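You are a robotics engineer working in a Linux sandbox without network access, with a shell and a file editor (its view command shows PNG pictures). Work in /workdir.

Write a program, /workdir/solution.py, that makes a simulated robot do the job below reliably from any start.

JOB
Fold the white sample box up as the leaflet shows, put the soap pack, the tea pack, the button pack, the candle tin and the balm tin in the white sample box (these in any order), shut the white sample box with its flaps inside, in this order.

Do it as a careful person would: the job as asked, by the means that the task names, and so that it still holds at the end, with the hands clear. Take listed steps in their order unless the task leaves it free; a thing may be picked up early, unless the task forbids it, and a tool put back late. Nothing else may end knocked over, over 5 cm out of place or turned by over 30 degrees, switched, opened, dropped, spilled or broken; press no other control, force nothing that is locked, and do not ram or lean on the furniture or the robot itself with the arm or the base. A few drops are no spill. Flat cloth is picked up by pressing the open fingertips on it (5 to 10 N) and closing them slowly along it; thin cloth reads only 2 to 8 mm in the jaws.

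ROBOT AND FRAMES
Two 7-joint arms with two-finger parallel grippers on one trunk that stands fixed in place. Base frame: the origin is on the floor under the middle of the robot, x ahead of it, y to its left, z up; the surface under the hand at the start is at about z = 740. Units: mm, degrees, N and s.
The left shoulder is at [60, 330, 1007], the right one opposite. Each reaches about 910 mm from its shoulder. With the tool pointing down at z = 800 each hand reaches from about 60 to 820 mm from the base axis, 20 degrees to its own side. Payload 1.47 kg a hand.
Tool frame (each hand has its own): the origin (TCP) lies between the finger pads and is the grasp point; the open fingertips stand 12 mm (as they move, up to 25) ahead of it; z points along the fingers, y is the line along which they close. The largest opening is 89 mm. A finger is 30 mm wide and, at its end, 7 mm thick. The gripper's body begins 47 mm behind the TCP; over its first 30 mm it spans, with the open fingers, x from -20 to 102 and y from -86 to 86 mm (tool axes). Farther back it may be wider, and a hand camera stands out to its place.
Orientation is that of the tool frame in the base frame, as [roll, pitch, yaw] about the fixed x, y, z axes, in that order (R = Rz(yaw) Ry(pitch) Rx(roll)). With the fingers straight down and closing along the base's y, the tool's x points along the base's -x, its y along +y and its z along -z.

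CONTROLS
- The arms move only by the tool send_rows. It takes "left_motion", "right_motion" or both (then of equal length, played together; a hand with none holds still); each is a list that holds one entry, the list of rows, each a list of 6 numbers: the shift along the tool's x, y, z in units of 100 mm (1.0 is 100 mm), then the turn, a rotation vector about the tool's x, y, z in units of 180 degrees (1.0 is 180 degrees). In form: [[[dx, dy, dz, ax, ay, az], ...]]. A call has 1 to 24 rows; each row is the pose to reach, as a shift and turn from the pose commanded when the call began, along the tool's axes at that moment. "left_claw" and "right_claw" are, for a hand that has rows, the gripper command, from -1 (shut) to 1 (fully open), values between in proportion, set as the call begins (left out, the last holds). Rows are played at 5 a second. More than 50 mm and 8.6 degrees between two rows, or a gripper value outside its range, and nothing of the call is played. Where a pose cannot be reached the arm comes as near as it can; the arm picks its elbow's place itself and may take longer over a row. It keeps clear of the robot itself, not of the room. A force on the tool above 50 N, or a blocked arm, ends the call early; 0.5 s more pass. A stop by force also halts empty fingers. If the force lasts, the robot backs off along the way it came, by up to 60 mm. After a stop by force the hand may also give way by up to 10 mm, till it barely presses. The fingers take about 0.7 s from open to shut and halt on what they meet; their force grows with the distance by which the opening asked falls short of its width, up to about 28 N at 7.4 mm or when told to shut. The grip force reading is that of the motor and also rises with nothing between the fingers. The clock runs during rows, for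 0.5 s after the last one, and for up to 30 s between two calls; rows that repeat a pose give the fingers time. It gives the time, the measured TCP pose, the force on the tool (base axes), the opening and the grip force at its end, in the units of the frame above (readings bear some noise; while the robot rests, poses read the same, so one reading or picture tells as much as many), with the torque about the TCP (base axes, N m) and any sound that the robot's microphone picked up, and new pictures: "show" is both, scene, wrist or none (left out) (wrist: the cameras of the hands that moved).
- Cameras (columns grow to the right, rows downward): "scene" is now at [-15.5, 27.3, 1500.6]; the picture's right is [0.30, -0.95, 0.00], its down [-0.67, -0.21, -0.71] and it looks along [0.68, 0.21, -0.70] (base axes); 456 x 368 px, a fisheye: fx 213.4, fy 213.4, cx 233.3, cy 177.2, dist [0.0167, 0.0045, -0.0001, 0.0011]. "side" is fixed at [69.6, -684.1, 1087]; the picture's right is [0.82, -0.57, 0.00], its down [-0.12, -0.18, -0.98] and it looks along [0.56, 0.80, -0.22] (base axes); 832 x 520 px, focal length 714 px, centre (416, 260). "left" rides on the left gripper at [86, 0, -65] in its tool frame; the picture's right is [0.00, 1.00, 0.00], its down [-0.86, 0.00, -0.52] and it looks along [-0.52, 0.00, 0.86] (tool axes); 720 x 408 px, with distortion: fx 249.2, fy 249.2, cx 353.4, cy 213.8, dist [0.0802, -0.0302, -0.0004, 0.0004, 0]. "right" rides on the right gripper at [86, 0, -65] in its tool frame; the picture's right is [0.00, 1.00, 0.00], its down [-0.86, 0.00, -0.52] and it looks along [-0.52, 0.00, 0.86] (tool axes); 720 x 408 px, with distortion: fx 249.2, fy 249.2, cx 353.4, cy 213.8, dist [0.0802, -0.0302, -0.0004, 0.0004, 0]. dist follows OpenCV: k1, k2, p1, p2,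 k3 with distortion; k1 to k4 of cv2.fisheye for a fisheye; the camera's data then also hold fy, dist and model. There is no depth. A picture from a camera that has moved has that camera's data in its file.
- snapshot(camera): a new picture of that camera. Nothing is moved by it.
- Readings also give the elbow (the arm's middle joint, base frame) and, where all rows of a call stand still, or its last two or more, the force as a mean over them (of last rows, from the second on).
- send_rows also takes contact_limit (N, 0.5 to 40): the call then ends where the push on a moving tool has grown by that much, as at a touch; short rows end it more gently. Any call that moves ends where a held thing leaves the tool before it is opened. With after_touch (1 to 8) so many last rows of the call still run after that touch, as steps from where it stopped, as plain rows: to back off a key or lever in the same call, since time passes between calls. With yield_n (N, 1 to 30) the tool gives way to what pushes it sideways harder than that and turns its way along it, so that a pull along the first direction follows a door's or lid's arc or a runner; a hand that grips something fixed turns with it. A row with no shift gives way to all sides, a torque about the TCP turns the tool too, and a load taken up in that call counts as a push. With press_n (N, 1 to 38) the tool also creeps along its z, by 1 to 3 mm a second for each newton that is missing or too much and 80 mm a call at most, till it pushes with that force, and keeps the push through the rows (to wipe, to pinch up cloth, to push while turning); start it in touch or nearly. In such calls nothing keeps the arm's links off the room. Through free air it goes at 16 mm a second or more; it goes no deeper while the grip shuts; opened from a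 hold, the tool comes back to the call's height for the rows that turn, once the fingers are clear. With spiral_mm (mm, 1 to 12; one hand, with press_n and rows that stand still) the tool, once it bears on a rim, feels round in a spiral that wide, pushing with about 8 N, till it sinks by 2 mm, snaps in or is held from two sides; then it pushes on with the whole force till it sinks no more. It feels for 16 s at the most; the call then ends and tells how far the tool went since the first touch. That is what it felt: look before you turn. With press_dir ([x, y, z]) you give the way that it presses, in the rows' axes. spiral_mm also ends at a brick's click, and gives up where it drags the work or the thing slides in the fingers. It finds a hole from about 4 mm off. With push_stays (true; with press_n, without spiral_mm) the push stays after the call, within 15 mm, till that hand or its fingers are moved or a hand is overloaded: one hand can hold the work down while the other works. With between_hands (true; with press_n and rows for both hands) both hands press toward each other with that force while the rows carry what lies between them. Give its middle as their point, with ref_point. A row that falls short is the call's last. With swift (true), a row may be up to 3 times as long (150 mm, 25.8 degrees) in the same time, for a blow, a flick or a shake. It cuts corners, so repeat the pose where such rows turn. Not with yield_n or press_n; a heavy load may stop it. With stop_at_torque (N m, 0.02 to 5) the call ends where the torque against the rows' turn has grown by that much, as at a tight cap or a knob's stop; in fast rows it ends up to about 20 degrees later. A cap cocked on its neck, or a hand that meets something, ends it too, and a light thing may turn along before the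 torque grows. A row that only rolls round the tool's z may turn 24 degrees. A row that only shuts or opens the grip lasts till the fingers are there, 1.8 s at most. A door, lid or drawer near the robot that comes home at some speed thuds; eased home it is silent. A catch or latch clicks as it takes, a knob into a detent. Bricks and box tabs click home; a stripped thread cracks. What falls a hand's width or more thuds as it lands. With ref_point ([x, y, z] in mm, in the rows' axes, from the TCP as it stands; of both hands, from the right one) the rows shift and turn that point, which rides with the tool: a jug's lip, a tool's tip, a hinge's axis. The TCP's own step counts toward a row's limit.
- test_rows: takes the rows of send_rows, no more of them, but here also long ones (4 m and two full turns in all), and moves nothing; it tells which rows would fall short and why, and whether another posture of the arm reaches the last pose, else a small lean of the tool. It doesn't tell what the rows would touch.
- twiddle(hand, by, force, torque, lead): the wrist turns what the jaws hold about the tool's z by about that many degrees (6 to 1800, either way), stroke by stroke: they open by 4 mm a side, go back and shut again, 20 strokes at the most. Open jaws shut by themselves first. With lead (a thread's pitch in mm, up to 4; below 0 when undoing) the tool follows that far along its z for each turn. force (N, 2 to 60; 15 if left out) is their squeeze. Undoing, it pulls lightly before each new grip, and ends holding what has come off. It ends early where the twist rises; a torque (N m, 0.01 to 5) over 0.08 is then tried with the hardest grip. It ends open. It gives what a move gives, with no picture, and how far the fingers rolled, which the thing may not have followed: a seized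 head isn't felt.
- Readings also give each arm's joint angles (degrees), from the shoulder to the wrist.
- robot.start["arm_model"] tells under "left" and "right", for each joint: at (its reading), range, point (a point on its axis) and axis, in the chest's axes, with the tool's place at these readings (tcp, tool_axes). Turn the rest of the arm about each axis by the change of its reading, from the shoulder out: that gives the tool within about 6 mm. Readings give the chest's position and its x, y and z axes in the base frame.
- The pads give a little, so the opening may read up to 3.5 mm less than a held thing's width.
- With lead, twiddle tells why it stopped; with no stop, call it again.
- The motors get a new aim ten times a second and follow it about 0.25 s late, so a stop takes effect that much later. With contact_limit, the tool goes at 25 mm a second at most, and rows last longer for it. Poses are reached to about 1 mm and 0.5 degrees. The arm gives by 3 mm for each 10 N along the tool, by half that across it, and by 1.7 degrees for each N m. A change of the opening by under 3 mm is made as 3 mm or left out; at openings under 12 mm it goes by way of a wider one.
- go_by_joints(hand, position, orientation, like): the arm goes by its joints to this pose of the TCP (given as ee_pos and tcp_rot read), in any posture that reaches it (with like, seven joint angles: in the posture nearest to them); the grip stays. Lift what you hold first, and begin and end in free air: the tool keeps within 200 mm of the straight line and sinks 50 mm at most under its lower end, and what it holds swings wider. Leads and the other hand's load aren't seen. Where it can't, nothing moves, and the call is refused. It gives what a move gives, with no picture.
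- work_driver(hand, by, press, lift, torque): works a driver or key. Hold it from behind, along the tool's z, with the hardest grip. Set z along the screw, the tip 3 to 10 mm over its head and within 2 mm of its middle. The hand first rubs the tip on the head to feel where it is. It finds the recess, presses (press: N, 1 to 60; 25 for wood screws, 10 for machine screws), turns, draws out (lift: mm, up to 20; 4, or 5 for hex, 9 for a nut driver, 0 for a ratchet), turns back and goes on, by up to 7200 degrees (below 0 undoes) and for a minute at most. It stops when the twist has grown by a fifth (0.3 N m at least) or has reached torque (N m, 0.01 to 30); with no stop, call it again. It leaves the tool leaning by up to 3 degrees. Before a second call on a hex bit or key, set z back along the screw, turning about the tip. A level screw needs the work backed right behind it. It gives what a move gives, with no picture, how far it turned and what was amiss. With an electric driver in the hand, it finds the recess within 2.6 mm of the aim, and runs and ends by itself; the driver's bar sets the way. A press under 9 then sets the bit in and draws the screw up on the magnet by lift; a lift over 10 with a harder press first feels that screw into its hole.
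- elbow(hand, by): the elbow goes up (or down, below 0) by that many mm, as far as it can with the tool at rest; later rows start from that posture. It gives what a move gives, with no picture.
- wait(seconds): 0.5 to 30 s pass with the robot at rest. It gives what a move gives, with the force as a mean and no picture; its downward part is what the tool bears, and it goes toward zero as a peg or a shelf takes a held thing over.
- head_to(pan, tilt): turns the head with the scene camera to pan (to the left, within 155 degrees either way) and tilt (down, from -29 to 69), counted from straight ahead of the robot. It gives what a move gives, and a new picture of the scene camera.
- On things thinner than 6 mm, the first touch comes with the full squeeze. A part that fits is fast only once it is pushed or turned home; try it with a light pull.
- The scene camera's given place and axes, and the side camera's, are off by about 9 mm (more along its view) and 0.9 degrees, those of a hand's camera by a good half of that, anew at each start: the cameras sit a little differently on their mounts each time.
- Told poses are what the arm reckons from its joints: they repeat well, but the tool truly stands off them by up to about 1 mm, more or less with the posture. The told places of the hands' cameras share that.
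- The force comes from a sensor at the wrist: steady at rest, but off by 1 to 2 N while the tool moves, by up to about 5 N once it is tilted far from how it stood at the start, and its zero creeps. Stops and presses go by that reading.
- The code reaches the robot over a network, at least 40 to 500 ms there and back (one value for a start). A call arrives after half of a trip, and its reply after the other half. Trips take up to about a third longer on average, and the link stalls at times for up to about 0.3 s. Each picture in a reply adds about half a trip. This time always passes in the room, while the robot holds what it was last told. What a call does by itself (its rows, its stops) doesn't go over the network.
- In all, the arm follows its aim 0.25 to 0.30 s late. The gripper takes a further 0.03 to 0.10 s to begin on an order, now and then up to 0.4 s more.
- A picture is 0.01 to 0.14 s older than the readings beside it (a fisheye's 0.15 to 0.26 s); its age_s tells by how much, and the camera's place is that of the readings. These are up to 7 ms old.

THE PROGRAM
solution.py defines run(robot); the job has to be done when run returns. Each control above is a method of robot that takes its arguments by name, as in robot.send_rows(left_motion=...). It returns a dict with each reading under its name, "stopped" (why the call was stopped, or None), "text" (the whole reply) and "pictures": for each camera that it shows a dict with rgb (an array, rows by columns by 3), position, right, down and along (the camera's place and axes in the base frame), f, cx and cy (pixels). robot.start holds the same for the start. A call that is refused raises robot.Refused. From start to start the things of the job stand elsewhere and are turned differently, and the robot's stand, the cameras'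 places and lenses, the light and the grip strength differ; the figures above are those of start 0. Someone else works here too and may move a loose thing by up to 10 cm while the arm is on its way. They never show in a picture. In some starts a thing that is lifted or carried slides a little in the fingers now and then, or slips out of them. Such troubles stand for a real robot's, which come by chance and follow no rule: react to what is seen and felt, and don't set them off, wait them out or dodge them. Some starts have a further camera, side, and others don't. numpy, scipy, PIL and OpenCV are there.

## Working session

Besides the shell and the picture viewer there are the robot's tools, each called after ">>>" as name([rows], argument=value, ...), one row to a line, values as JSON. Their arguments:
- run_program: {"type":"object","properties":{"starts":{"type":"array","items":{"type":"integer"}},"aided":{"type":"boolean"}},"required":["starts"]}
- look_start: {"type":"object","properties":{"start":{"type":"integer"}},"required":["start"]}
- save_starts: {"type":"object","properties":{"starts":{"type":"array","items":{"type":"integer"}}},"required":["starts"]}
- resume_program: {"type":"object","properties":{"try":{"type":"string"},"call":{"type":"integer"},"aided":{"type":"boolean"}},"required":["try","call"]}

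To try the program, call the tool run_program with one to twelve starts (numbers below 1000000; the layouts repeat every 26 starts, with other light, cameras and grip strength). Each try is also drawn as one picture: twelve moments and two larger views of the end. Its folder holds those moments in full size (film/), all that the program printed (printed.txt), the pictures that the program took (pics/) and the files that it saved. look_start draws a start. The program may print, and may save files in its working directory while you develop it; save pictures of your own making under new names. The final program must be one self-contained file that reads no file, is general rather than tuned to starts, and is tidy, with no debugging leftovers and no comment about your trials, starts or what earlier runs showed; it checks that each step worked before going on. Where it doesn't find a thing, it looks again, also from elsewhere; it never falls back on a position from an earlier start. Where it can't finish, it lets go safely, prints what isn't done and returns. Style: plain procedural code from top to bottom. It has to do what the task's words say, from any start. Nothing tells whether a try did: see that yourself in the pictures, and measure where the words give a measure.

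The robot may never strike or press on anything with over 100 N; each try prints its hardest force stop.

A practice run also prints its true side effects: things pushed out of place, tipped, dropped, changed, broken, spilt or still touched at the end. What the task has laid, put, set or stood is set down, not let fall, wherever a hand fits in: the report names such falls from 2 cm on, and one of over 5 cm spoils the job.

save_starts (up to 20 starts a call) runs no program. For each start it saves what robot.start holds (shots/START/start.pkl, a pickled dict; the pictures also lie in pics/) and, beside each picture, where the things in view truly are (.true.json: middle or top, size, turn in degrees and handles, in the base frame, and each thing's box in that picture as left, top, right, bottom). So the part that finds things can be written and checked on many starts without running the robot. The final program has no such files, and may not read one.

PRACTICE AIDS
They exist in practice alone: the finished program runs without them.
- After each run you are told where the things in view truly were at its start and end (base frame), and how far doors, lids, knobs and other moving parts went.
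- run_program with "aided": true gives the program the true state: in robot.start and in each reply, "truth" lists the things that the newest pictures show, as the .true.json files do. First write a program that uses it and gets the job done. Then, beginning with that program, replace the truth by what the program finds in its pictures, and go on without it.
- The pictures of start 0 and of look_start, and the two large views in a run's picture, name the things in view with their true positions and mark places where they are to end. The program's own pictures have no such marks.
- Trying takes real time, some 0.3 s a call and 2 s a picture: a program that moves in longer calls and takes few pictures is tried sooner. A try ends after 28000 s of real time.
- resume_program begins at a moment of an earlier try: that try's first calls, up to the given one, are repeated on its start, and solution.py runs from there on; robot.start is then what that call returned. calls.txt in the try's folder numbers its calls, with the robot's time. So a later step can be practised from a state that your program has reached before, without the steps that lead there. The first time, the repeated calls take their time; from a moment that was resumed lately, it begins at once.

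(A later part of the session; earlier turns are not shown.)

```bash
cd /workdir/src; wc -l *.py; cat a_head.py c_move.py
```

```text
  132 a_head.py
  276 b_see.py
   17 build.py
  251 c_move.py
  244 d_things.py
  455 e_fold.py
  209 f_pack.py
   73 z_dev.py
 1657 total
"""Fold the sample box, pack the five things into it and shut it.

The things are set aside, and the blank is slid and turned to where both hands reach it. One hand then pins
the card while the other folds a panel, far enough past its final angle for it to stay as it springs back.
The hands' cameras measure the box anew after each fold. STEPS, at the end, lists the steps in their order.

Units are mm, degrees and N. The box frame has its origin on the table under the middle of the box's
floor, +y toward the lid and +z up. A place is (x, y, yaw) on the table, a pose is (position, rotation).
The tray is the box once its front wall is locked.
"""
import cv2
import numpy as np
from scipy.optimize import least_squares
from scipy.spatial.transform import Rotation

L, R = 'left', 'right'
UP = np.array([0.0, 0.0, 1.0])
CARD = 2.6  # thickness
BASE = (0, 0, 0)  # the place of the base frame

# Points of the shut fingertips in the tool frame: the middle, the edge away from the camera, the edge under it.
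TIP, TOE, HEEL = (0, 0, 24.6), (-15, 0, 24.6), (15, 0, 24.6)

# The things to pack: length, width, height; colour as log(red/green), log(blue/green) less the table's;
# place in the box and the way that the thing's length lies there.
THINGS = {
    'soap pack': dict(size=(62, 40, 18), tint=(0.58, 0.19), place=(-37, -23), lies=90),
    'tea pack': dict(size=(56, 44, 18), tint=(-0.27, -0.24), place=(35, -23), lies=90),
    'button pack': dict(size=(50, 36, 17), tint=(-0.20, 0.56), place=(-1, -22), lies=0),
    'candle tin': dict(size=(45, 45, 18), tint=(0.45, -0.80), place=(-33, 37), lies=90),
    'balm tin': dict(size=(45, 45, 18), tint=(1.10, 0.05), place=(33, 37), lies=90),
}
CARD_TINT = (0.24, 0.10)


def both_sides(points):
    """An outline that is its own mirror image, from its right half."""
    return points + [(-x, y) for x, y in reversed(points)]


# The panels as they lie flat: parent, a point of the hinge, the way the panel leads from it, outline.
PANELS = {
    'floor': (None, (0, 0), 0, both_sides([(86.5, -76.5), (86.5, 76.5)])),
    'front': ('floor', (0, -76.5), -90, both_sides([(87, -129.7), (87, -76.5)])),
    'rim': ('front', (0, -129.7), -90, both_sides([(84, -136.4), (84, -129.7)])),
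    'inner': ('rim', (0, -136.4), -90, both_sides([(81, -186), (84, -136.4)])),
    'back': ('floor', (0, 76.5), 90, both_sides([(87, 76.5), (87, 129.6)])),
    'lid': ('back', (0, 129.6), 90, both_sides([(83, 129.6), (83, 272.7)])),
    'flap': ('lid', (0, 272.7), 90, both_sides([(78, 272.7), (66, 319)])),
}
for sx in (-1, 1):
    PANELS['side', sx] = ('floor', (86.5 * sx, 0), 90 - 90 * sx,
                          [(x * sx, y) for x, y in ((86.5, -73.2), (139.8, -73.2), (139.8, 73.2), (86.5, 73.2))])
    PANELS['wing', sx] = ('lid', (82 * sx, 215), 90 - 90 * sx,
                          [(x * sx, y) for x, y in ((82, 134.5), (100, 143.5), (114, 160), (127.8, 186),
                                                    (127.8, 249.5), (82, 267.5))])
    for sy in (-1, 1):
        PANELS['ear', sx, sy] = (('side', sx), (113 * sx, 73.2 * sy), 90 * sy,
                                 [(x * sx, y * sy + 0.5) for x, y in ((89, 73.2), (138, 73.2), (138, 113),
                                                                      (128, 133), (89, 133))])
    PANELS['tab', sx] = ('inner', (0, -186), -90,
                         [(x * sx, y) for x, y in ((30, -186), (66, -186), (64, -189), (32, -189))])

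# The flat blank's corners, and the middle of its weight.
FLAT = np.array([(x, y, 0) for panel in PANELS.values() for x, y in panel[3]])
BALANCE = np.array([0.0, 60.0, 0.0])

# What is known so far; run() sets it up.
#   robot, last   the robot and its latest reply         aim     each hand's commanded pose
#   table         the table's height                     mount   each camera's true shift and turn
#   near, right   the table's edges                      room    a map of the room at the table's back
#   work          how far ahead the box is folded        things  each thing's place
#   box, folds    the box's place, its panels' angles    firm    the walls that are locked upright
#   clicks        how many clicks have been heard
S = {}


class Trouble(Exception):
    """A step could not be done."""


class OutOfReach(Trouble):
    """An arm could not follow its path."""


# ---------------------------------------------------------------- geometry

def about(axis, degrees):
    """The matrix of a turn about an axis."""
    axis = np.array(axis, float)
    return Rotation.from_rotvec(axis / np.linalg.norm(axis) * np.radians(degrees)).as_matrix()


def toward(heading):
    """The level unit vector of a heading."""
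    return np.array([np.cos(np.radians(heading)), np.sin(np.radians(heading)), 0.0])


def wrapped(degrees, period=360):
    return (degrees + period / 2) % period - period / 2


def placed(points, where):
    """Points given in the frame of a thing that stands at where = (x, y, yaw), in the base frame."""
    return np.asarray(points, float) @ about(UP, where[2]).T + [where[0], where[1], S['table']]


def in_box_frame(points):
    return (np.asarray(points, float) - placed([0, 0, 0], S['box'])) @ about(UP, S['box'][2])


def in_tray(points):
    """Whether base-frame points lie within the walls of the tray."""
    return np.all(np.abs(in_box_frame(points)[..., :2]) < [86, 76], axis=-1) & bool(S['firm'])


def panel_frames(folds):
    """For each panel the turn and shift that take it from lying flat to its place in the box frame."""
    frames = {}
    for name, (parent, hinge, out, _) in PANELS.items():
        turn, shift = frames.get(parent, (np.eye(3), np.zeros(3)))
        fold = about(np.cross(toward(out), UP), folds.get(name, 0))
        hinge = np.array([*hinge, CARD / 2])
        frames[name] = turn @ fold, shift + turn @ (hinge - fold @ hinge)
    return frames


def panel_corners(name, frames, height=CARD / 2):
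    """A panel's corners in the box frame, at a height within the card."""
    turn, shift = frames[name]
    return np.array([(x, y, height) for x, y in PANELS[name][3]]) @ turn.T + shift


# ---------------------------------------------------------------- the arms

def act(control, **arguments):
    """Call a control of the robot, keep its reply and count the clicks heard."""
    S['last'] = getattr(S['robot'], control)(**arguments)
    S['clicks'] += sum(line.count('click') for line in S['last']['text'].splitlines() if line.startswith('heard'))
    return S['last']


def look(*cameras):
    return [sorted_colours(S['robot'].snapshot(camera=camera)['pictures'][camera], camera) for camera in cameras]


def tool(point, heading, lean=0, tip=TIP, lean_to=None, frame=None):
    """The pose that puts a point of the fingertips on a point of the box frame (or another frame).

    The hand's camera stands toward heading, and the hand leans that way, or toward lean_to.
    """
    frame = S['box'] if frame is None else frame
    tilt = about(toward(90 + (heading if lean_to is None else lean_to)), lean)
    turn = about(UP, frame[2]) @ tilt @ about(UP, heading) @ np.diag([1.0, -1.0, -1.0])
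    return placed(point, frame) - turn @ tip, turn


def open_tip(opening):
    """The point between the fingertips, which draw back as the jaws open."""
    return 0, 0, np.interp(opening, [0, 21.6, 44.8, 67, 88.8], [24.6, 25.3, 23.7, 19.5, 12.6])


def shifted(pose, shift):
    """A pose shifted along the axes of the box frame."""
    return pose[0] + about(UP, S['box'][2]) @ np.array(shift, float), pose[1]


def reading(hand):
    """The hand's measured pose."""
    last = S['last']
    return np.array(last[hand + '_ee_pos']), Rotation.from_euler('xyz', last[hand + '_tcp_rot'], True).as_matrix()


def fingertip(hand, tip=TIP):
    """Where a point of the fingertips is, in the box frame."""
    position, turn = reading(hand)
    return in_box_frame(position + turn @ tip)


def force(hand):
    """The force on the hand, in the axes of the box frame."""
    return about(UP, -S['box'][2]) @ np.array(S['last'][hand + '_force'])


def opening(hand):
    return S['last'][hand + '_gripper_width']


def arm_chain(hand, joints):
    """The tool's pose, and the joints' points and axes, at these joint angles."""
    model = S['robot'].start['arm_model'][hand]
    turn, shift = np.array(S['last']['chest axes'], float).T, np.array(S['last']['chest position'], float)
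    points, axes = [], []
    for point, axis, change in zip(np.array(model['point']), model['axis'], np.subtract(joints, model['at'])):
        points.append(turn @ point + shift)
        axes.append(turn @ axis)
        joint = about(axis, change)
        turn, shift = turn @ joint, shift + turn @ (point - joint @ point)
    return (turn @ model['tcp'] + shift, turn @ np.transpose(model['tool_axes'])), np.array(points), np.array(axes)


def shoulder(hand):
    return arm_chain(hand, S['last'][hand + '_joint angles'])[1][0]


def bearing(hand, point):
    """The direction from the hand's shoulder to a point."""
    away = point[:2] - shoulder(hand)[:2]
    return np.degrees(np.arctan2(away[1], away[0]))


def apart(a, b):
    """The distance and the angle between two poses."""
    return np.linalg.norm(a[0] - b[0]), np.degrees(Rotation.from_matrix(a[1].T @ b[1]).magnitude())


def posture(hand, pose):
    """Joint angles for a pose, with the elbow high and the joints off their limits; None if out of reach."""
    low, high = np.array(S['robot'].start['arm_model'][hand]['range']).T
    middle, half = (low + high) / 2, (high - low) / 2
    best = (-np.inf, None)
    for roll in (-120, 0, 120):
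        joints = np.array([20 if hand == L else -20, 10, 0, 90, 0, 75, roll], float)
        for step in range(60):
            now, points, axes = arm_chain(hand, joints)
            miss = np.r_[(pose[0] - now[0]) / 300, Rotation.from_matrix(pose[1] @ now[1].T).as_rotvec()]
            jacobian = np.vstack([np.cross(axes, now[0] - points).T / 300, axes.T])
            inverse = jacobian.T @ np.linalg.inv(jacobian @ jacobian.T + 1e-4 * np.eye(6))
            wish = -3 * ((joints - middle) / half) ** 7
            wish[:3] += np.cross(axes[:3], points[3] - points[:3])[:, 2] / 300
            change = inverse @ miss + (np.eye(7) - inverse @ jacobian) @ wish * (0.15 if step < 50 else 0)
            change *= min(1, 0.35 / (np.abs(change).max() + 1e-9))
            joints = np.clip(joints + np.degrees(change), low + 1, high - 1)
        score = min(np.min(half - np.abs(joints - middle)), 35) + points[3, 2] / 20
        if max(apart(now, pose)) < 1 and score > best[0]:
            best = (score, joints)
    return best[1]


def give(hand):
    """How far the tool yields, in mm for each newton on it: mostly at the shoulder, elbow and wrist."""
    pose, points, axes = arm_chain(hand, S['last'][hand + '_joint angles'])
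    jacobian = np.cross(axes, pose[0] - points).T
    return jacobian @ np.diag([1.7, 1.03, 0, 1.08, 0.27, 1.28, 0]) @ jacobian.T * 1e-6 + np.eye(3) / 4


def unloaded(hand):
    """Where the hand would stand without the force on it."""
    position, turn = reading(hand)
    load = np.array(S['last'][hand + '_force'])
    return (position - give(hand) @ load if np.linalg.norm(load) > 1.5 else position), turn


def aim(hand):
    """The pose that the hand is commanded to."""
    if hand in S['aim'] and np.linalg.norm(force(hand)) > 1.5:
        return S['aim'][hand]
    return unloaded(hand)


def between(a, b, share):
    turn = Rotation.from_matrix(a[1].T @ b[1]).as_rotvec()
    return a[0] + (b[0] - a[0]) * share, a[1] @ Rotation.from_rotvec(turn * share).as_matrix()


def as_row(start, pose):
    shift, turn = start[1].T @ (pose[0] - start[0]), Rotation.from_matrix(start[1].T @ pose[1]).as_rotvec()
    return np.r_[shift / 100, turn / np.pi].tolist()


def move_hands(paths, step=40, jaws=None, **options):
    """Take the hands through their lists of poses together. Gives why they were stopped, or None."""
    rows = {hand: [aim(hand)] for hand in paths}
    for poses in zip(*paths.values()):
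        gaps = [apart(rows[hand][-1], pose) for hand, pose in zip(paths, poses)]
        count = max(1, *(int(np.ceil(max(length / step, angle / 7.5))) for length, angle in gaps))
        for hand, pose in zip(paths, poses):
            rows[hand] += [between(rows[hand][-1], pose, (i + 1) / count) for i in range(count)]
    if 'press_n' not in options and 'contact_limit' not in options:
        rows = {hand: poses + poses[-1:] for hand, poses in rows.items()}
    trace_gap(rows)  #T
    total = len(next(iter(rows.values()))) - 1
    chunk = int(np.ceil(total / np.ceil(total / 22)))
    for first in range(0, total, chunk):
        for hand in paths:
            options[hand + '_motion'] = [[as_row(rows[hand][first], pose) for pose in rows[hand][first + 1:][:chunk]]]
            S['aim'].pop(hand, None)
            if jaws is not None:
                options[hand + '_claw'] = float(np.clip(jaws / 44.4 - 1, -1, 1))
        stopped = act('send_rows', **options)['stopped']
        if stopped:
            trace_stop(stopped)  #T
            if 'passed its limit' in stopped or 'blocked' in stopped:
                raise Trouble('a hand ran into something')
            return stopped
    for hand in paths:
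        goal = rows[hand][-1]
        S['aim'][hand] = (unloaded(hand)[0], goal[1]) if 'press_n' in options else goal
        length, angle = apart(unloaded(hand), S['aim'][hand])
        trace_miss(hand, length, angle, options)  #T
        if 'out of reach' in S['last']['text'] and (length > 12 or angle > 6):
            raise OutOfReach(f'the {hand} hand cannot get where it has to')
    return None


def move(hand, *poses, **options):
    return move_hands({hand: poses}, **options)


def make_good(hand, pose):
    """Make up for what the arm has yielded on its way to a pose. Tells whether it got there."""
    position, turn = aim(hand)
    move(hand, (position + np.clip(pose[0] - reading(hand)[0], -10, 10), turn), step=4)
    trace('  good', apart(reading(hand), pose)[0])  #T
    return apart(reading(hand), pose)[0] < 3


def set_jaws(hand, width):
    for _ in range(2):
        if not move(hand, *[aim(hand)] * 2, jaws=width):
            return


def rise(hand, height, **options):
    """Lift the fingertips straight up to a height over the table, unless they are higher."""
    move(hand, shifted(aim(hand), UP * max(0, height - fingertip(hand)[2])), **options)


def travel(hand, pose):
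    """Go through free air to a pose, and take a good posture on the way."""
    joints = posture(hand, pose)
    if joints is None:
        raise Trouble(f'the {hand} hand cannot reach that far')
    rise(hand, 140)
    angles = Rotation.from_matrix(pose[1]).as_euler('xyz', degrees=True)
    try:
        act('go_by_joints', hand=hand, position=pose[0].tolist(), orientation=angles.tolist(), like=joints.tolist())
        S['aim'][hand] = pose
    except S['robot'].Refused:
        print('refused', hand)  #T
        move(hand, pose)


def hover(hand, pose):
    """Go to a pose in free air: straight where the wrist has room to turn, else by the joints."""
    now = reading(hand)
    rolls = [wrapped(np.degrees(np.arctan2(turn[1, 0], turn[0, 0])) - bearing(hand, position))
             for position, turn in (now, pose)]
    if max(np.abs(rolls)) < 140 and abs(rolls[1] - rolls[0]) < 120:
        try:
            move(hand, pose)
            return
        except OutOfReach:
            S['aim'].pop(hand)
    travel(hand, pose)


def press(hand, poses, newtons, direction, **options):
    """Go through poses while pressing along a direction of the box frame."""
    along = aim(hand)[1].T @ about(UP, S['box'][2]) @ np.array(direction, float)
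    return move(hand, *poses, press_n=float(newtons), press_dir=along.tolist(), **options)


def lean_on(hand, newtons, direction, rows=5, **options):
    """Press along a direction of the box frame, for the time of so many rows."""
    press(hand, [aim(hand)] * rows, newtons, direction, **options)


def touch_down(hand, depth):
    """Lower the fingertips slowly, by depth at most, till they bear lightly on something. Tells whether they do."""
    if not move(hand, shifted(aim(hand), -UP * depth), step=1.5, contact_limit=2):
        return False
    lean_on(hand, 3, -UP, 3)
    return True


def pin(hand, newtons):
    """Press straight down on what lies just under the fingertips, and keep pressing."""
    lean_on(hand, 3, -UP, 4, push_stays=True)
    straight = about(UP, -S['box'][2]) @ give(hand) @ -UP
    straight /= np.linalg.norm(straight)
    lean_on(hand, newtons * -straight[2], straight, 6, push_stays=True)
```

```bash
cd /workdir/src; cat d_things.py f_pack.py
```

```text
# ---------------------------------------------------------------- looking round

def stand_by(hand):
    """Raise a hand to its own side of the table, from where its camera sees all of it."""
    side = 1 if hand == L else -1
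    travel(hand, tool((520, 50 + 350 * side, 260), 90 * side, frame=BASE))


def feel_table():
    """Touch a bare spot of the table to learn its height."""
    grid = table_grid(6)
    bare = np.max([sample(pic['table'], project(pic, grid)) for pic in look(R, 'scene')], axis=0) > 0.5
    room = np.minimum(cv2.distanceTransform(bare.astype(np.uint8), cv2.DIST_L2, 3) * 6, 90)
    score = room * 10 - np.linalg.norm(grid[..., :2] - [480, -330], axis=-1)
    spot = grid[np.unravel_index(np.argmax(score), score.shape)]
    move(R, tool((spot[0], spot[1], 25), -90, frame=BASE), jaws=0)
    if not touch_down(R, 50):
        raise Trouble('the table is not where it should be')
    S['table'] += fingertip(R)[2]
    stand_by(R)


def survey_table(pics):
    """Find the table's near edge, its right edge, and what stands at its back."""
    grid = table_grid(6)
    xs, ys = grid[:, 0, 0], grid[0, :, 1]
    bare = np.max([sample(pic['table'], project(pic, grid)) for pic in pics], axis=0) > 0.5
    S['near'] = xs[np.argmax(bare[:, np.abs(ys) < 420].mean(axis=1) > 0.35)]
    S['right'] = ys[np.argmax(bare[(xs > 350) & (xs < 700)].mean(axis=0) > 0.5)]
    seen = np.max([sample(np.maximum(pic['table'], box_mask(pic, S['box'], {})), project(pic, grid))
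                   for pic in pics], axis=0)
    taken = cv2.morphologyEx((seen < 0.5).astype(np.uint8), cv2.MORPH_OPEN, np.ones((15, 15), np.uint8))
    taken[xs < 550] = 0
    S['room'] = cv2.distanceTransform(1 - taken, cv2.DIST_L2, 3) * 6


def room_at(points):
    """How far points are from whatever stands at the back of the table."""
    return sample(S['room'], (points[..., ::-1] - [-750, 100]) / 6)


def measure_box(*cameras):
    """Measure the box's place by its flat and firm panels; look for it from above if it is not there."""
    frames = panel_frames(S['folds'])
    names = [name for name in PANELS if frames[name][0][2, 2] > 0.999 or name in S['firm']]
    yaws = range(-40, 41, 4) if S['folds'] else range(-180, 180, 4)
    pics = look(*cameras)
    where, share = fit_box(pics, S['box'], S['folds'], names)
    if share < 0.6:
        trace('lost', where, share)  #T
        where, share = fit_box(pics, search_box(pics, S['folds'], yaws), S['folds'], names, reaches=(14, 10, 6, 3))
    if share < 0.6:
        stand_by(R)
        stand_by(L)
        pics = look(L, R)
        rough = search_box(pics + look('scene'), S['folds'], yaws)
        where, share = fit_box(pics, rough, S['folds'], names, reaches=(14, 10, 6, 3))
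    trace_box(where, share)  #T
    if share < 0.35:
        raise Trouble('the box is not to be seen')
    S['box'] = np.array([where[0], where[1], wrapped(where[2])])
    return pics


def locate(name):
    """Look for a thing from the side, then with the other cameras, then from over the table."""
    stand_by(R)
    where = find_thing(look(R), name)
    if where is None:
        where = find_thing(look(L, 'scene'), name)
    for x, y, heading in ((640, -150, -90), (420, -420, 0), (560, -20, -45), (420, -200, -90), (560, -380, -90)):
        if where is None:
            travel(R, tool((x, y, 300), heading, frame=BASE))
            where = find_thing(look(R, 'scene'), name)
    if where is None:
        raise Trouble(f'the {name} is not to be seen')
    S['things'][name] = where


def survey_things(pics):
    """Find all five things, and look again for those that the pictures do not show."""
    for name in THINGS:
        where = find_thing(pics, name)
        if where is None:
            locate(name)
        else:
            S['things'][name] = where
        trace_thing(name, S['things'][name], 1)  #T


# ---------------------------------------------------------------- handling the things

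def grasp_pose(where, heading, lean, width, lift=0.0):
    """The pose in which the jaws hold a thing of this width that stands lift above the table at where."""
    point = np.array([where[0], where[1], 5 + lift]) - toward(heading) * (15 - lean / 5)
    return tool(point, heading, -lean, tip=np.add(open_tip(width), (-15, 0, 0)), frame=BASE)


def drawn_back(pose, distance, height=0):
    """A pose drawn back along the fingers, and raised."""
    return pose[0] - pose[1][:, 2] * distance + UP * height, pose[1]


def choose_grasp(name, wanted=None):
    """The merit, hand, heading, lean and width of the grasp that takes a thing with most room for the fingers.

    With a wanted heading, the right hand takes the thing across its width and as near to that heading as it can.
    """
    where = S['things'][name]
    length, width, _ = THINGS[name]['size']
    others = [placed(thing_corners(other), at) for other, at in S['things'].items() if other != name]
    if S['firm']:
        others += [placed([(sx * x, sy * y, 0) for x, y in wall], S['box']) for sx, sy in ((1, 1), (-1, -1))
                   for wall in (((77, -80), (95, -80), (95, 80), (77, 80)), ((-90, 62), (90, 62), (90, 85), (-90, 85)))]
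    others = [cv2.convexHull(np.float32(other[:, :2])) for other in others]
    choices = []
    for hand in (R, L) if wanted is None else (R,):
        distance, ahead = np.linalg.norm(where[:2] - shoulder(hand)[:2]), bearing(hand, where)
        for turn in range(0, 360, 15 if length == width else 90 if wanted is None else 180):
            off = wrapped(where[2] + turn - ahead)
            heading, across = ahead + off, length if turn % 180 else width
            fingers = [where[:2] + (toward(heading) * a + toward(heading + 90) * b * (across / 2 + 24))[:2]
                       for a in (-15, 0, 15) for b in (-1, 1)]
            room = min(-cv2.pointPolygonTest(other, tuple(finger), True) for finger in fingers for other in others)
            awkward = abs(off if wanted is None else heading - wanted) / 10 + across - width + 60 * (hand == L)
            for lean in (0, 15, 30, 40, 50):
                gain = 275 * toward(lean)[1] * toward(off)[0] - 135 * (1 - toward(lean)[0]) + lean / 2
                if abs(off) <= (125 if lean == 0 else 60) and distance < 712 + gain:
                    choices.append((6 * min(room, 10) - lean - awkward, hand, heading, lean, across))
    for merit, hand, heading, lean, across in sorted(choices, reverse=True)[:30]:
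        pose = grasp_pose(where[:2] + toward(bearing(hand, where))[:2] * 6, heading, lean, across)
        if posture(hand, drawn_back(pose, 80, 50)) is not None and posture(hand, pose) is not None:
            return merit, hand, heading, lean, across
    return -np.inf, None, 0, 0, 0


def hover_over(name, wanted):
    """Bring a hand over a thing and measure it from there. Gives the hand, heading, lean and width to take it with."""
    for _ in range(3):
        _, hand, heading, lean, width = choose_grasp(name, wanted)
        if hand is None:
            raise Trouble(f'the {name} lies out of reach')
        was = S['things'][name]
        pose = grasp_pose(was, heading, lean, width)
        travel(hand, drawn_back(pose, 80, 50))
        move(hand, drawn_back(pose, 70), jaws=width + (14 if in_tray(was) else 25))
        where, share = fit_thing(look(hand)[0], name, was)
        trace_thing(name, where, share, hand, heading, lean, width)  #T
        if share < 0.3:
            break
        S['things'][name] = where
        turned = 0 if is_tin(name) else wrapped(where[2] - was[2], 180)
        if np.linalg.norm(where[:2] - was[:2]) < 30 and abs(turned) < 25:
            return hand, heading + turned, lean, width
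        if hand == L:
            stand_by(L)
    return None


def pick_up(name, wanted=None):
    """Take a thing and lift it a little. Gives the hand, heading, lean and width of the grasp; None if it missed."""
    grasp = hover_over(name, wanted)
    if grasp:
        hand, heading, lean, width = grasp
        where = S['things'][name]
        pose = grasp_pose(where, heading, lean, width, CARD * in_tray(where))
        move(hand, drawn_back(pose, 50), drawn_back(pose, 22))
        if not move(hand, pose, step=4, contact_limit=4):
            set_jaws(hand, 0)
            trace('held', opening(hand))  #T
            if abs(opening(hand) - width + 1) < 4 and not move(hand, grasp_pose(where, heading, lean, width, 30)):
                return grasp
            set_jaws(hand, width + 14)
        rise(hand, 80)
    return None


def still_held(hand, width):
    return abs(opening(hand) - width + 1) < 6


def set_down(hand, pose, width):
    """Lower what is held from just over a pose till it stands, and let go."""
    height = np.inf
    for limit in (2, 3, 3):
        move(hand, shifted(pose, -8 * UP), contact_limit=limit)
        was, height = height, reading(hand)[0][2] - pose[0][2]
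        if height < 3 or was - height < 2:
            break
    trace('  set down', height, force(hand))  #T
    set_jaws(hand, width + 7)


def free_spot(hand, name):
    """A place for a thing, clear of the others, off the ground that folding needs and near the right arm."""
    xs, ys = ((400, 500, 600, 690), (-300, -400)) if hand == R else ((560, 640), (-110, -30, 50))
    others = [at[:2] for other, at in S['things'].items() if other != name]
    spots = [np.array([x + dx, max(y, S['right'] + 55)]) for x in xs for y in ys for dx in (0, -30)]
    outline = cv2.convexHull(np.float32(placed(FLAT, S['box'])[:, :2]))

    def merit(spot):
        room = min(np.linalg.norm(spot - other) for other in others)
        return 10 * min(room, 60 - cv2.pointPolygonTest(outline, tuple(map(float, spot)), True), 98) + spot[0] / 10

    return max(spots, key=merit)


def in_the_way(name):
    """Whether a thing lies on the ground that folding needs, or where the right hand cannot take it from above."""
    where = S['things'][name]
    return where[1] > -270 or not 300 < np.linalg.norm(where[:2] - shoulder(R)[:2]) < 690


def set_aside(name):
    """Try to move a thing to a free spot. Where that fails, look where it lies now."""
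    grasp = pick_up(name)
    if grasp:
        hand, heading, lean, width = grasp
        was, spot = S['things'][name], free_spot(hand, name)
        swing = bearing(hand, spot) - bearing(hand, was)
        poses = [grasp_pose(spot, heading + swing, lean, width, lift) for lift in (30, 10, 0)]
        if not move(hand, *poses[:2], step=30) and still_held(hand, width):
            set_down(hand, poses[2], width)
            S['things'][name] = np.array([spot[0], spot[1], was[2] + swing])
            rise(hand, 80)
            if hand == L:
                stand_by(L)
            return
    stand_by(L)
    locate(name)


def clear_the_ground():
    """Set the five things aside, where the right hand can take them from straight above."""
    for _ in range(20):
        if not any(map(in_the_way, THINGS)):
            travel(R, tool((560, -370, 260), -90, frame=BASE))
            survey_things(look(R))
            if not any(map(in_the_way, THINGS)):
                return
        set_aside(max(filter(in_the_way, THINGS), key=lambda name: choose_grasp(name)[0]))
    raise Trouble('the things could not be set aside')


# ---------------------------------------------------------------- packing and shutting

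def lies_in_box(name):
    """Look into the tray, from another side too if need be. Tells whether the thing lies there."""
    for x in (0, 80, -80):
        move(R, tool((x, -20, 150), -90), jaws=0)
        where, share = fit_thing(look(R)[0], name, placed([*THINGS[name]['place'], 0], S['box']))
        trace_thing(name, where, share)  #T
        if share > 0.25 and in_tray(where):
            S['things'][name] = where
            return True
    return False


def clear_of_walls(name):
    """Whether a thing in the tray leaves room for the lid's wings and flap."""
    x, y, _ = in_box_frame(placed(thing_corners(name), S['things'][name])).T
    return np.abs(x).max() < 81 and y.min() > -64


def put_in(name):
    """Carry a thing low over the table and the front wall, set it down in the tray and see that it lies there."""
    x, y = THINGS[name]['place']
    wanted = -THINGS[name]['lies']
    for _ in range(6):
        if choose_grasp(name, wanted)[0] < 0 and not in_tray(S['things'][name]):
            set_aside(name)
        grasp = pick_up(name, wanted)
        if grasp:
            _, heading, _, width = grasp
            square = S['box'][2] + wanted

            def held(x, y, lift, heading=square):
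                return grasp_pose(placed((x, y, 0), S['box']), heading, 0, width, lift)

            lay = in_box_frame(S['things'][name])[:2]
            if lay[1] < -130:
                way = [held(*(lay + (x, -135)) / 2, 30, (heading + square) / 2), held(x, -135, 30), held(x, -125, 66)]
            else:
                way = [held(*lay, 66, heading), held(*(lay + (x, y)) / 2, 66, (heading + square) / 2)]
            if not move(R, *way, held(x, y, 66), held(x, y, 30), step=30) and still_held(R, width):
                set_down(R, held(x, y, CARD), width)
                rise(R, 75, step=20)
                look_into_box()
                if lies_in_box(name) and clear_of_walls(name):
                    return
        rise(R, 100)
        locate(name)
    raise Trouble(f'the {name} could not be put in')


def part_packs():
    """Open the fingers between the first two packs, to make room for the third."""
    move(R, tool((-1, -23, 90), -90), tool((-1, -23, 28), -90), jaws=0)
    if not move(R, tool((-1, -23, 14.5), -90), contact_limit=3):
        for width in (18, 30, 41, 52):
            move(R, *[tool((-1, -23, 14.5), -90, tip=open_tip(width))] * 2, jaws=width)
        set_jaws(R, 35)
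    rise(R, 90)


def pack():
    """Put the five things in, and at the end look at each once more."""
    look_into_box()
    for name in THINGS:
        if not in_tray(S['things'][name]):
            if name == 'button pack':
                part_packs()
            put_in(name)
    for name in THINGS:
        if not lies_in_box(name):
            locate(name)
            if not in_tray(S['things'][name]):
                put_in(name)
                look_into_box()


def on_lid(angle, radius=75, lean=0):
    """The pose in which the left fingertips' edge bears on the lid, bent over by angle from the upright back wall."""
    turn, shift = panel_frames({'back': 90, 'lid': angle})['lid']
    return tool(turn @ (0, PANELS['lid'][1][1] + radius, 0) + shift, 90, lean, TOE)


def tucking(angle, radius):
    """The pose in which the right fingertips' edge holds the flap bent in under the lid, which stands at angle."""
    turn, shift = panel_frames({'back': 90, 'lid': angle, 'flap': 107})['flap']
    return tool(turn @ (0, PANELS['flap'][1][1] + radius, 0) + shift, -90, 18, TOE)


def shut():
    """Push the lid over with the left hand; the right one steadies the tray, and then tucks the flap in."""
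    def in_front(y, height):
        return tool((0, y, height), -90, 18, TOE)

    move(R, in_front(-66, 100), in_front(-66, 68), jaws=0)
    move(R, in_front(-66, 50), contact_limit=2)
    pin(R, 8)
    move(L, tool((0, 320, 130), 90, 20, TOE), on_panel('back', 195, 25, 35), jaws=0)
    push_back_wall(np.linspace(30, 95, 9))
    move(L, on_lid(15, 115, 25), step=10)
    if move(L, on_lid(30, 100, 15), on_lid(42, 85, 8), on_lid(52), step=8, contact_limit=10):
        raise Trouble('a wing of the lid does not go in')
    trace_hands('lid 52', L, R, snap=L)  #T
    move(R, in_front(-75, 72), in_front(-100, 84), step=10)
    move(L, on_lid(58), on_lid(65), step=5)
    trace_hands('lid 65', L, R, snap=L)  #T
    move(R, tucking(65, 31), step=6)
    trace_hands('pushed', L, R, snap=L)  #T
    if move_hands({L: [on_lid(70), on_lid(75)], R: [tucking(70, 28), tucking(75, 21)]}, step=4, contact_limit=8):
        raise Trouble("the lid's flap does not go in")
    trace_hands('lid 75', L, R, snap=L)  #T
    move(R, in_front(-90, 78), in_front(-160, 110), step=15)
    S['folds'].update({'back': 90, 'lid': 90, 'flap': 88})
    for seconds in (20, 30):
        move(L, on_lid(77), on_lid(84), on_lid(92), step=5)
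        trace_hands('down', L, snap=L)  #T
        pressing = act('wait', seconds=seconds)['left_force'][2]
        rise(L, 150, step=15)
        act('wait', seconds=10)
        angle = seen_fold(look(L, R), 'lid', [90, 82, 70, 55, 40])
        if angle == 90 and pressing < 20:
            stand_by(L)
            stand_by(R)
            trace_box(S['box'], len(look(L, R)))  #T
            return
        if angle < 80:
            S['folds'].update({'back': 70, 'lid': 50})
            break
    raise Trouble('the lid would not stay shut')


# ---------------------------------------------------------------- the job

def look_round():
    """Find the table, the blank and the five things."""
    stand_by(L)
    stand_by(R)
    feel_table()
    pics = look(L, R)
    S['box'] = search_box(pics + look('scene'), {}, range(-180, 180, 4))
    pics = measure_box(L, R) + look('scene')
    survey_table(pics)
    S['work'] = max(470, S['near'] + 170)
    survey_things(pics)
    trace('table', S['table'], S['near'], S['right'])  #T


def tray_to_the_right():
    """Slide the tray to the right, so that both hands reach its lid."""
    shift_tray((S['work'], -125, 0))


def let_go():
    """Set down what a hand still holds, open the jaws and lift both hands clear."""
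    for hand in (R, L):
        S['aim'].pop(hand, None)
        try:
            if opening(hand) > 25 and S['last'][hand + '_finger_force'] > 8:
                move(hand, shifted(aim(hand), -UP * fingertip(hand)[2]), contact_limit=3)
            set_jaws(hand, opening(hand) + 12)
            rise(hand, 260, step=20)
        except (Trouble, S['robot'].Refused):
            pass


def start_afresh():
    """Bring both arms back to an easy posture, and see where the box is now."""
    stand_by(R)
    stand_by(L)
    if S['things']:
        measure_box(L, R)


STEPS = [(look_round, 'finding the box and the five things'),
         (clear_the_ground, 'making room for folding'),
         (bring_blank, 'laying the blank within reach'),
         (calibrate, 'measuring the blank'),
         (fold_sides, 'folding the sides up'),
         (fold_ears, 'folding the ears in'),
         (square_sides, 'squaring the sides'),
         (fold_front, 'rolling the front wall over the ears'),
         (tray_to_the_right, 'making room for the lid'),
         (fold_lid_flaps, "folding the lid's wings and flap"),
         (raise_back, 'raising the back wall'),
         (pack, 'packing the five things'),
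         (shut, 'shutting the box')]


def run(robot):
    """Do the steps in their order. Each checks its own work, and is tried three times at most."""
    S.update(robot=robot, last=robot.start, table=740.0, box=np.zeros(3), folds={}, firm=[], things={}, aim={},
             clicks=0, mount={camera: np.zeros(6) for camera in (L, R, 'scene')})
    for number, (step, _) in dev_steps(enumerate(STEPS)):
        dev_stage(step)  #T
        for attempt in range(3):
            try:
                if attempt:
                    start_afresh()
                step()
                break
            except (Trouble, robot.Refused) as trouble:
                print('Trouble:', trouble)
                let_go()
        else:
            print('Not done:', ', '.join(words for _, words in STEPS[number:]))
            return
    dev_stage(None)  #T
    print('The box is folded, packed and shut.')
```

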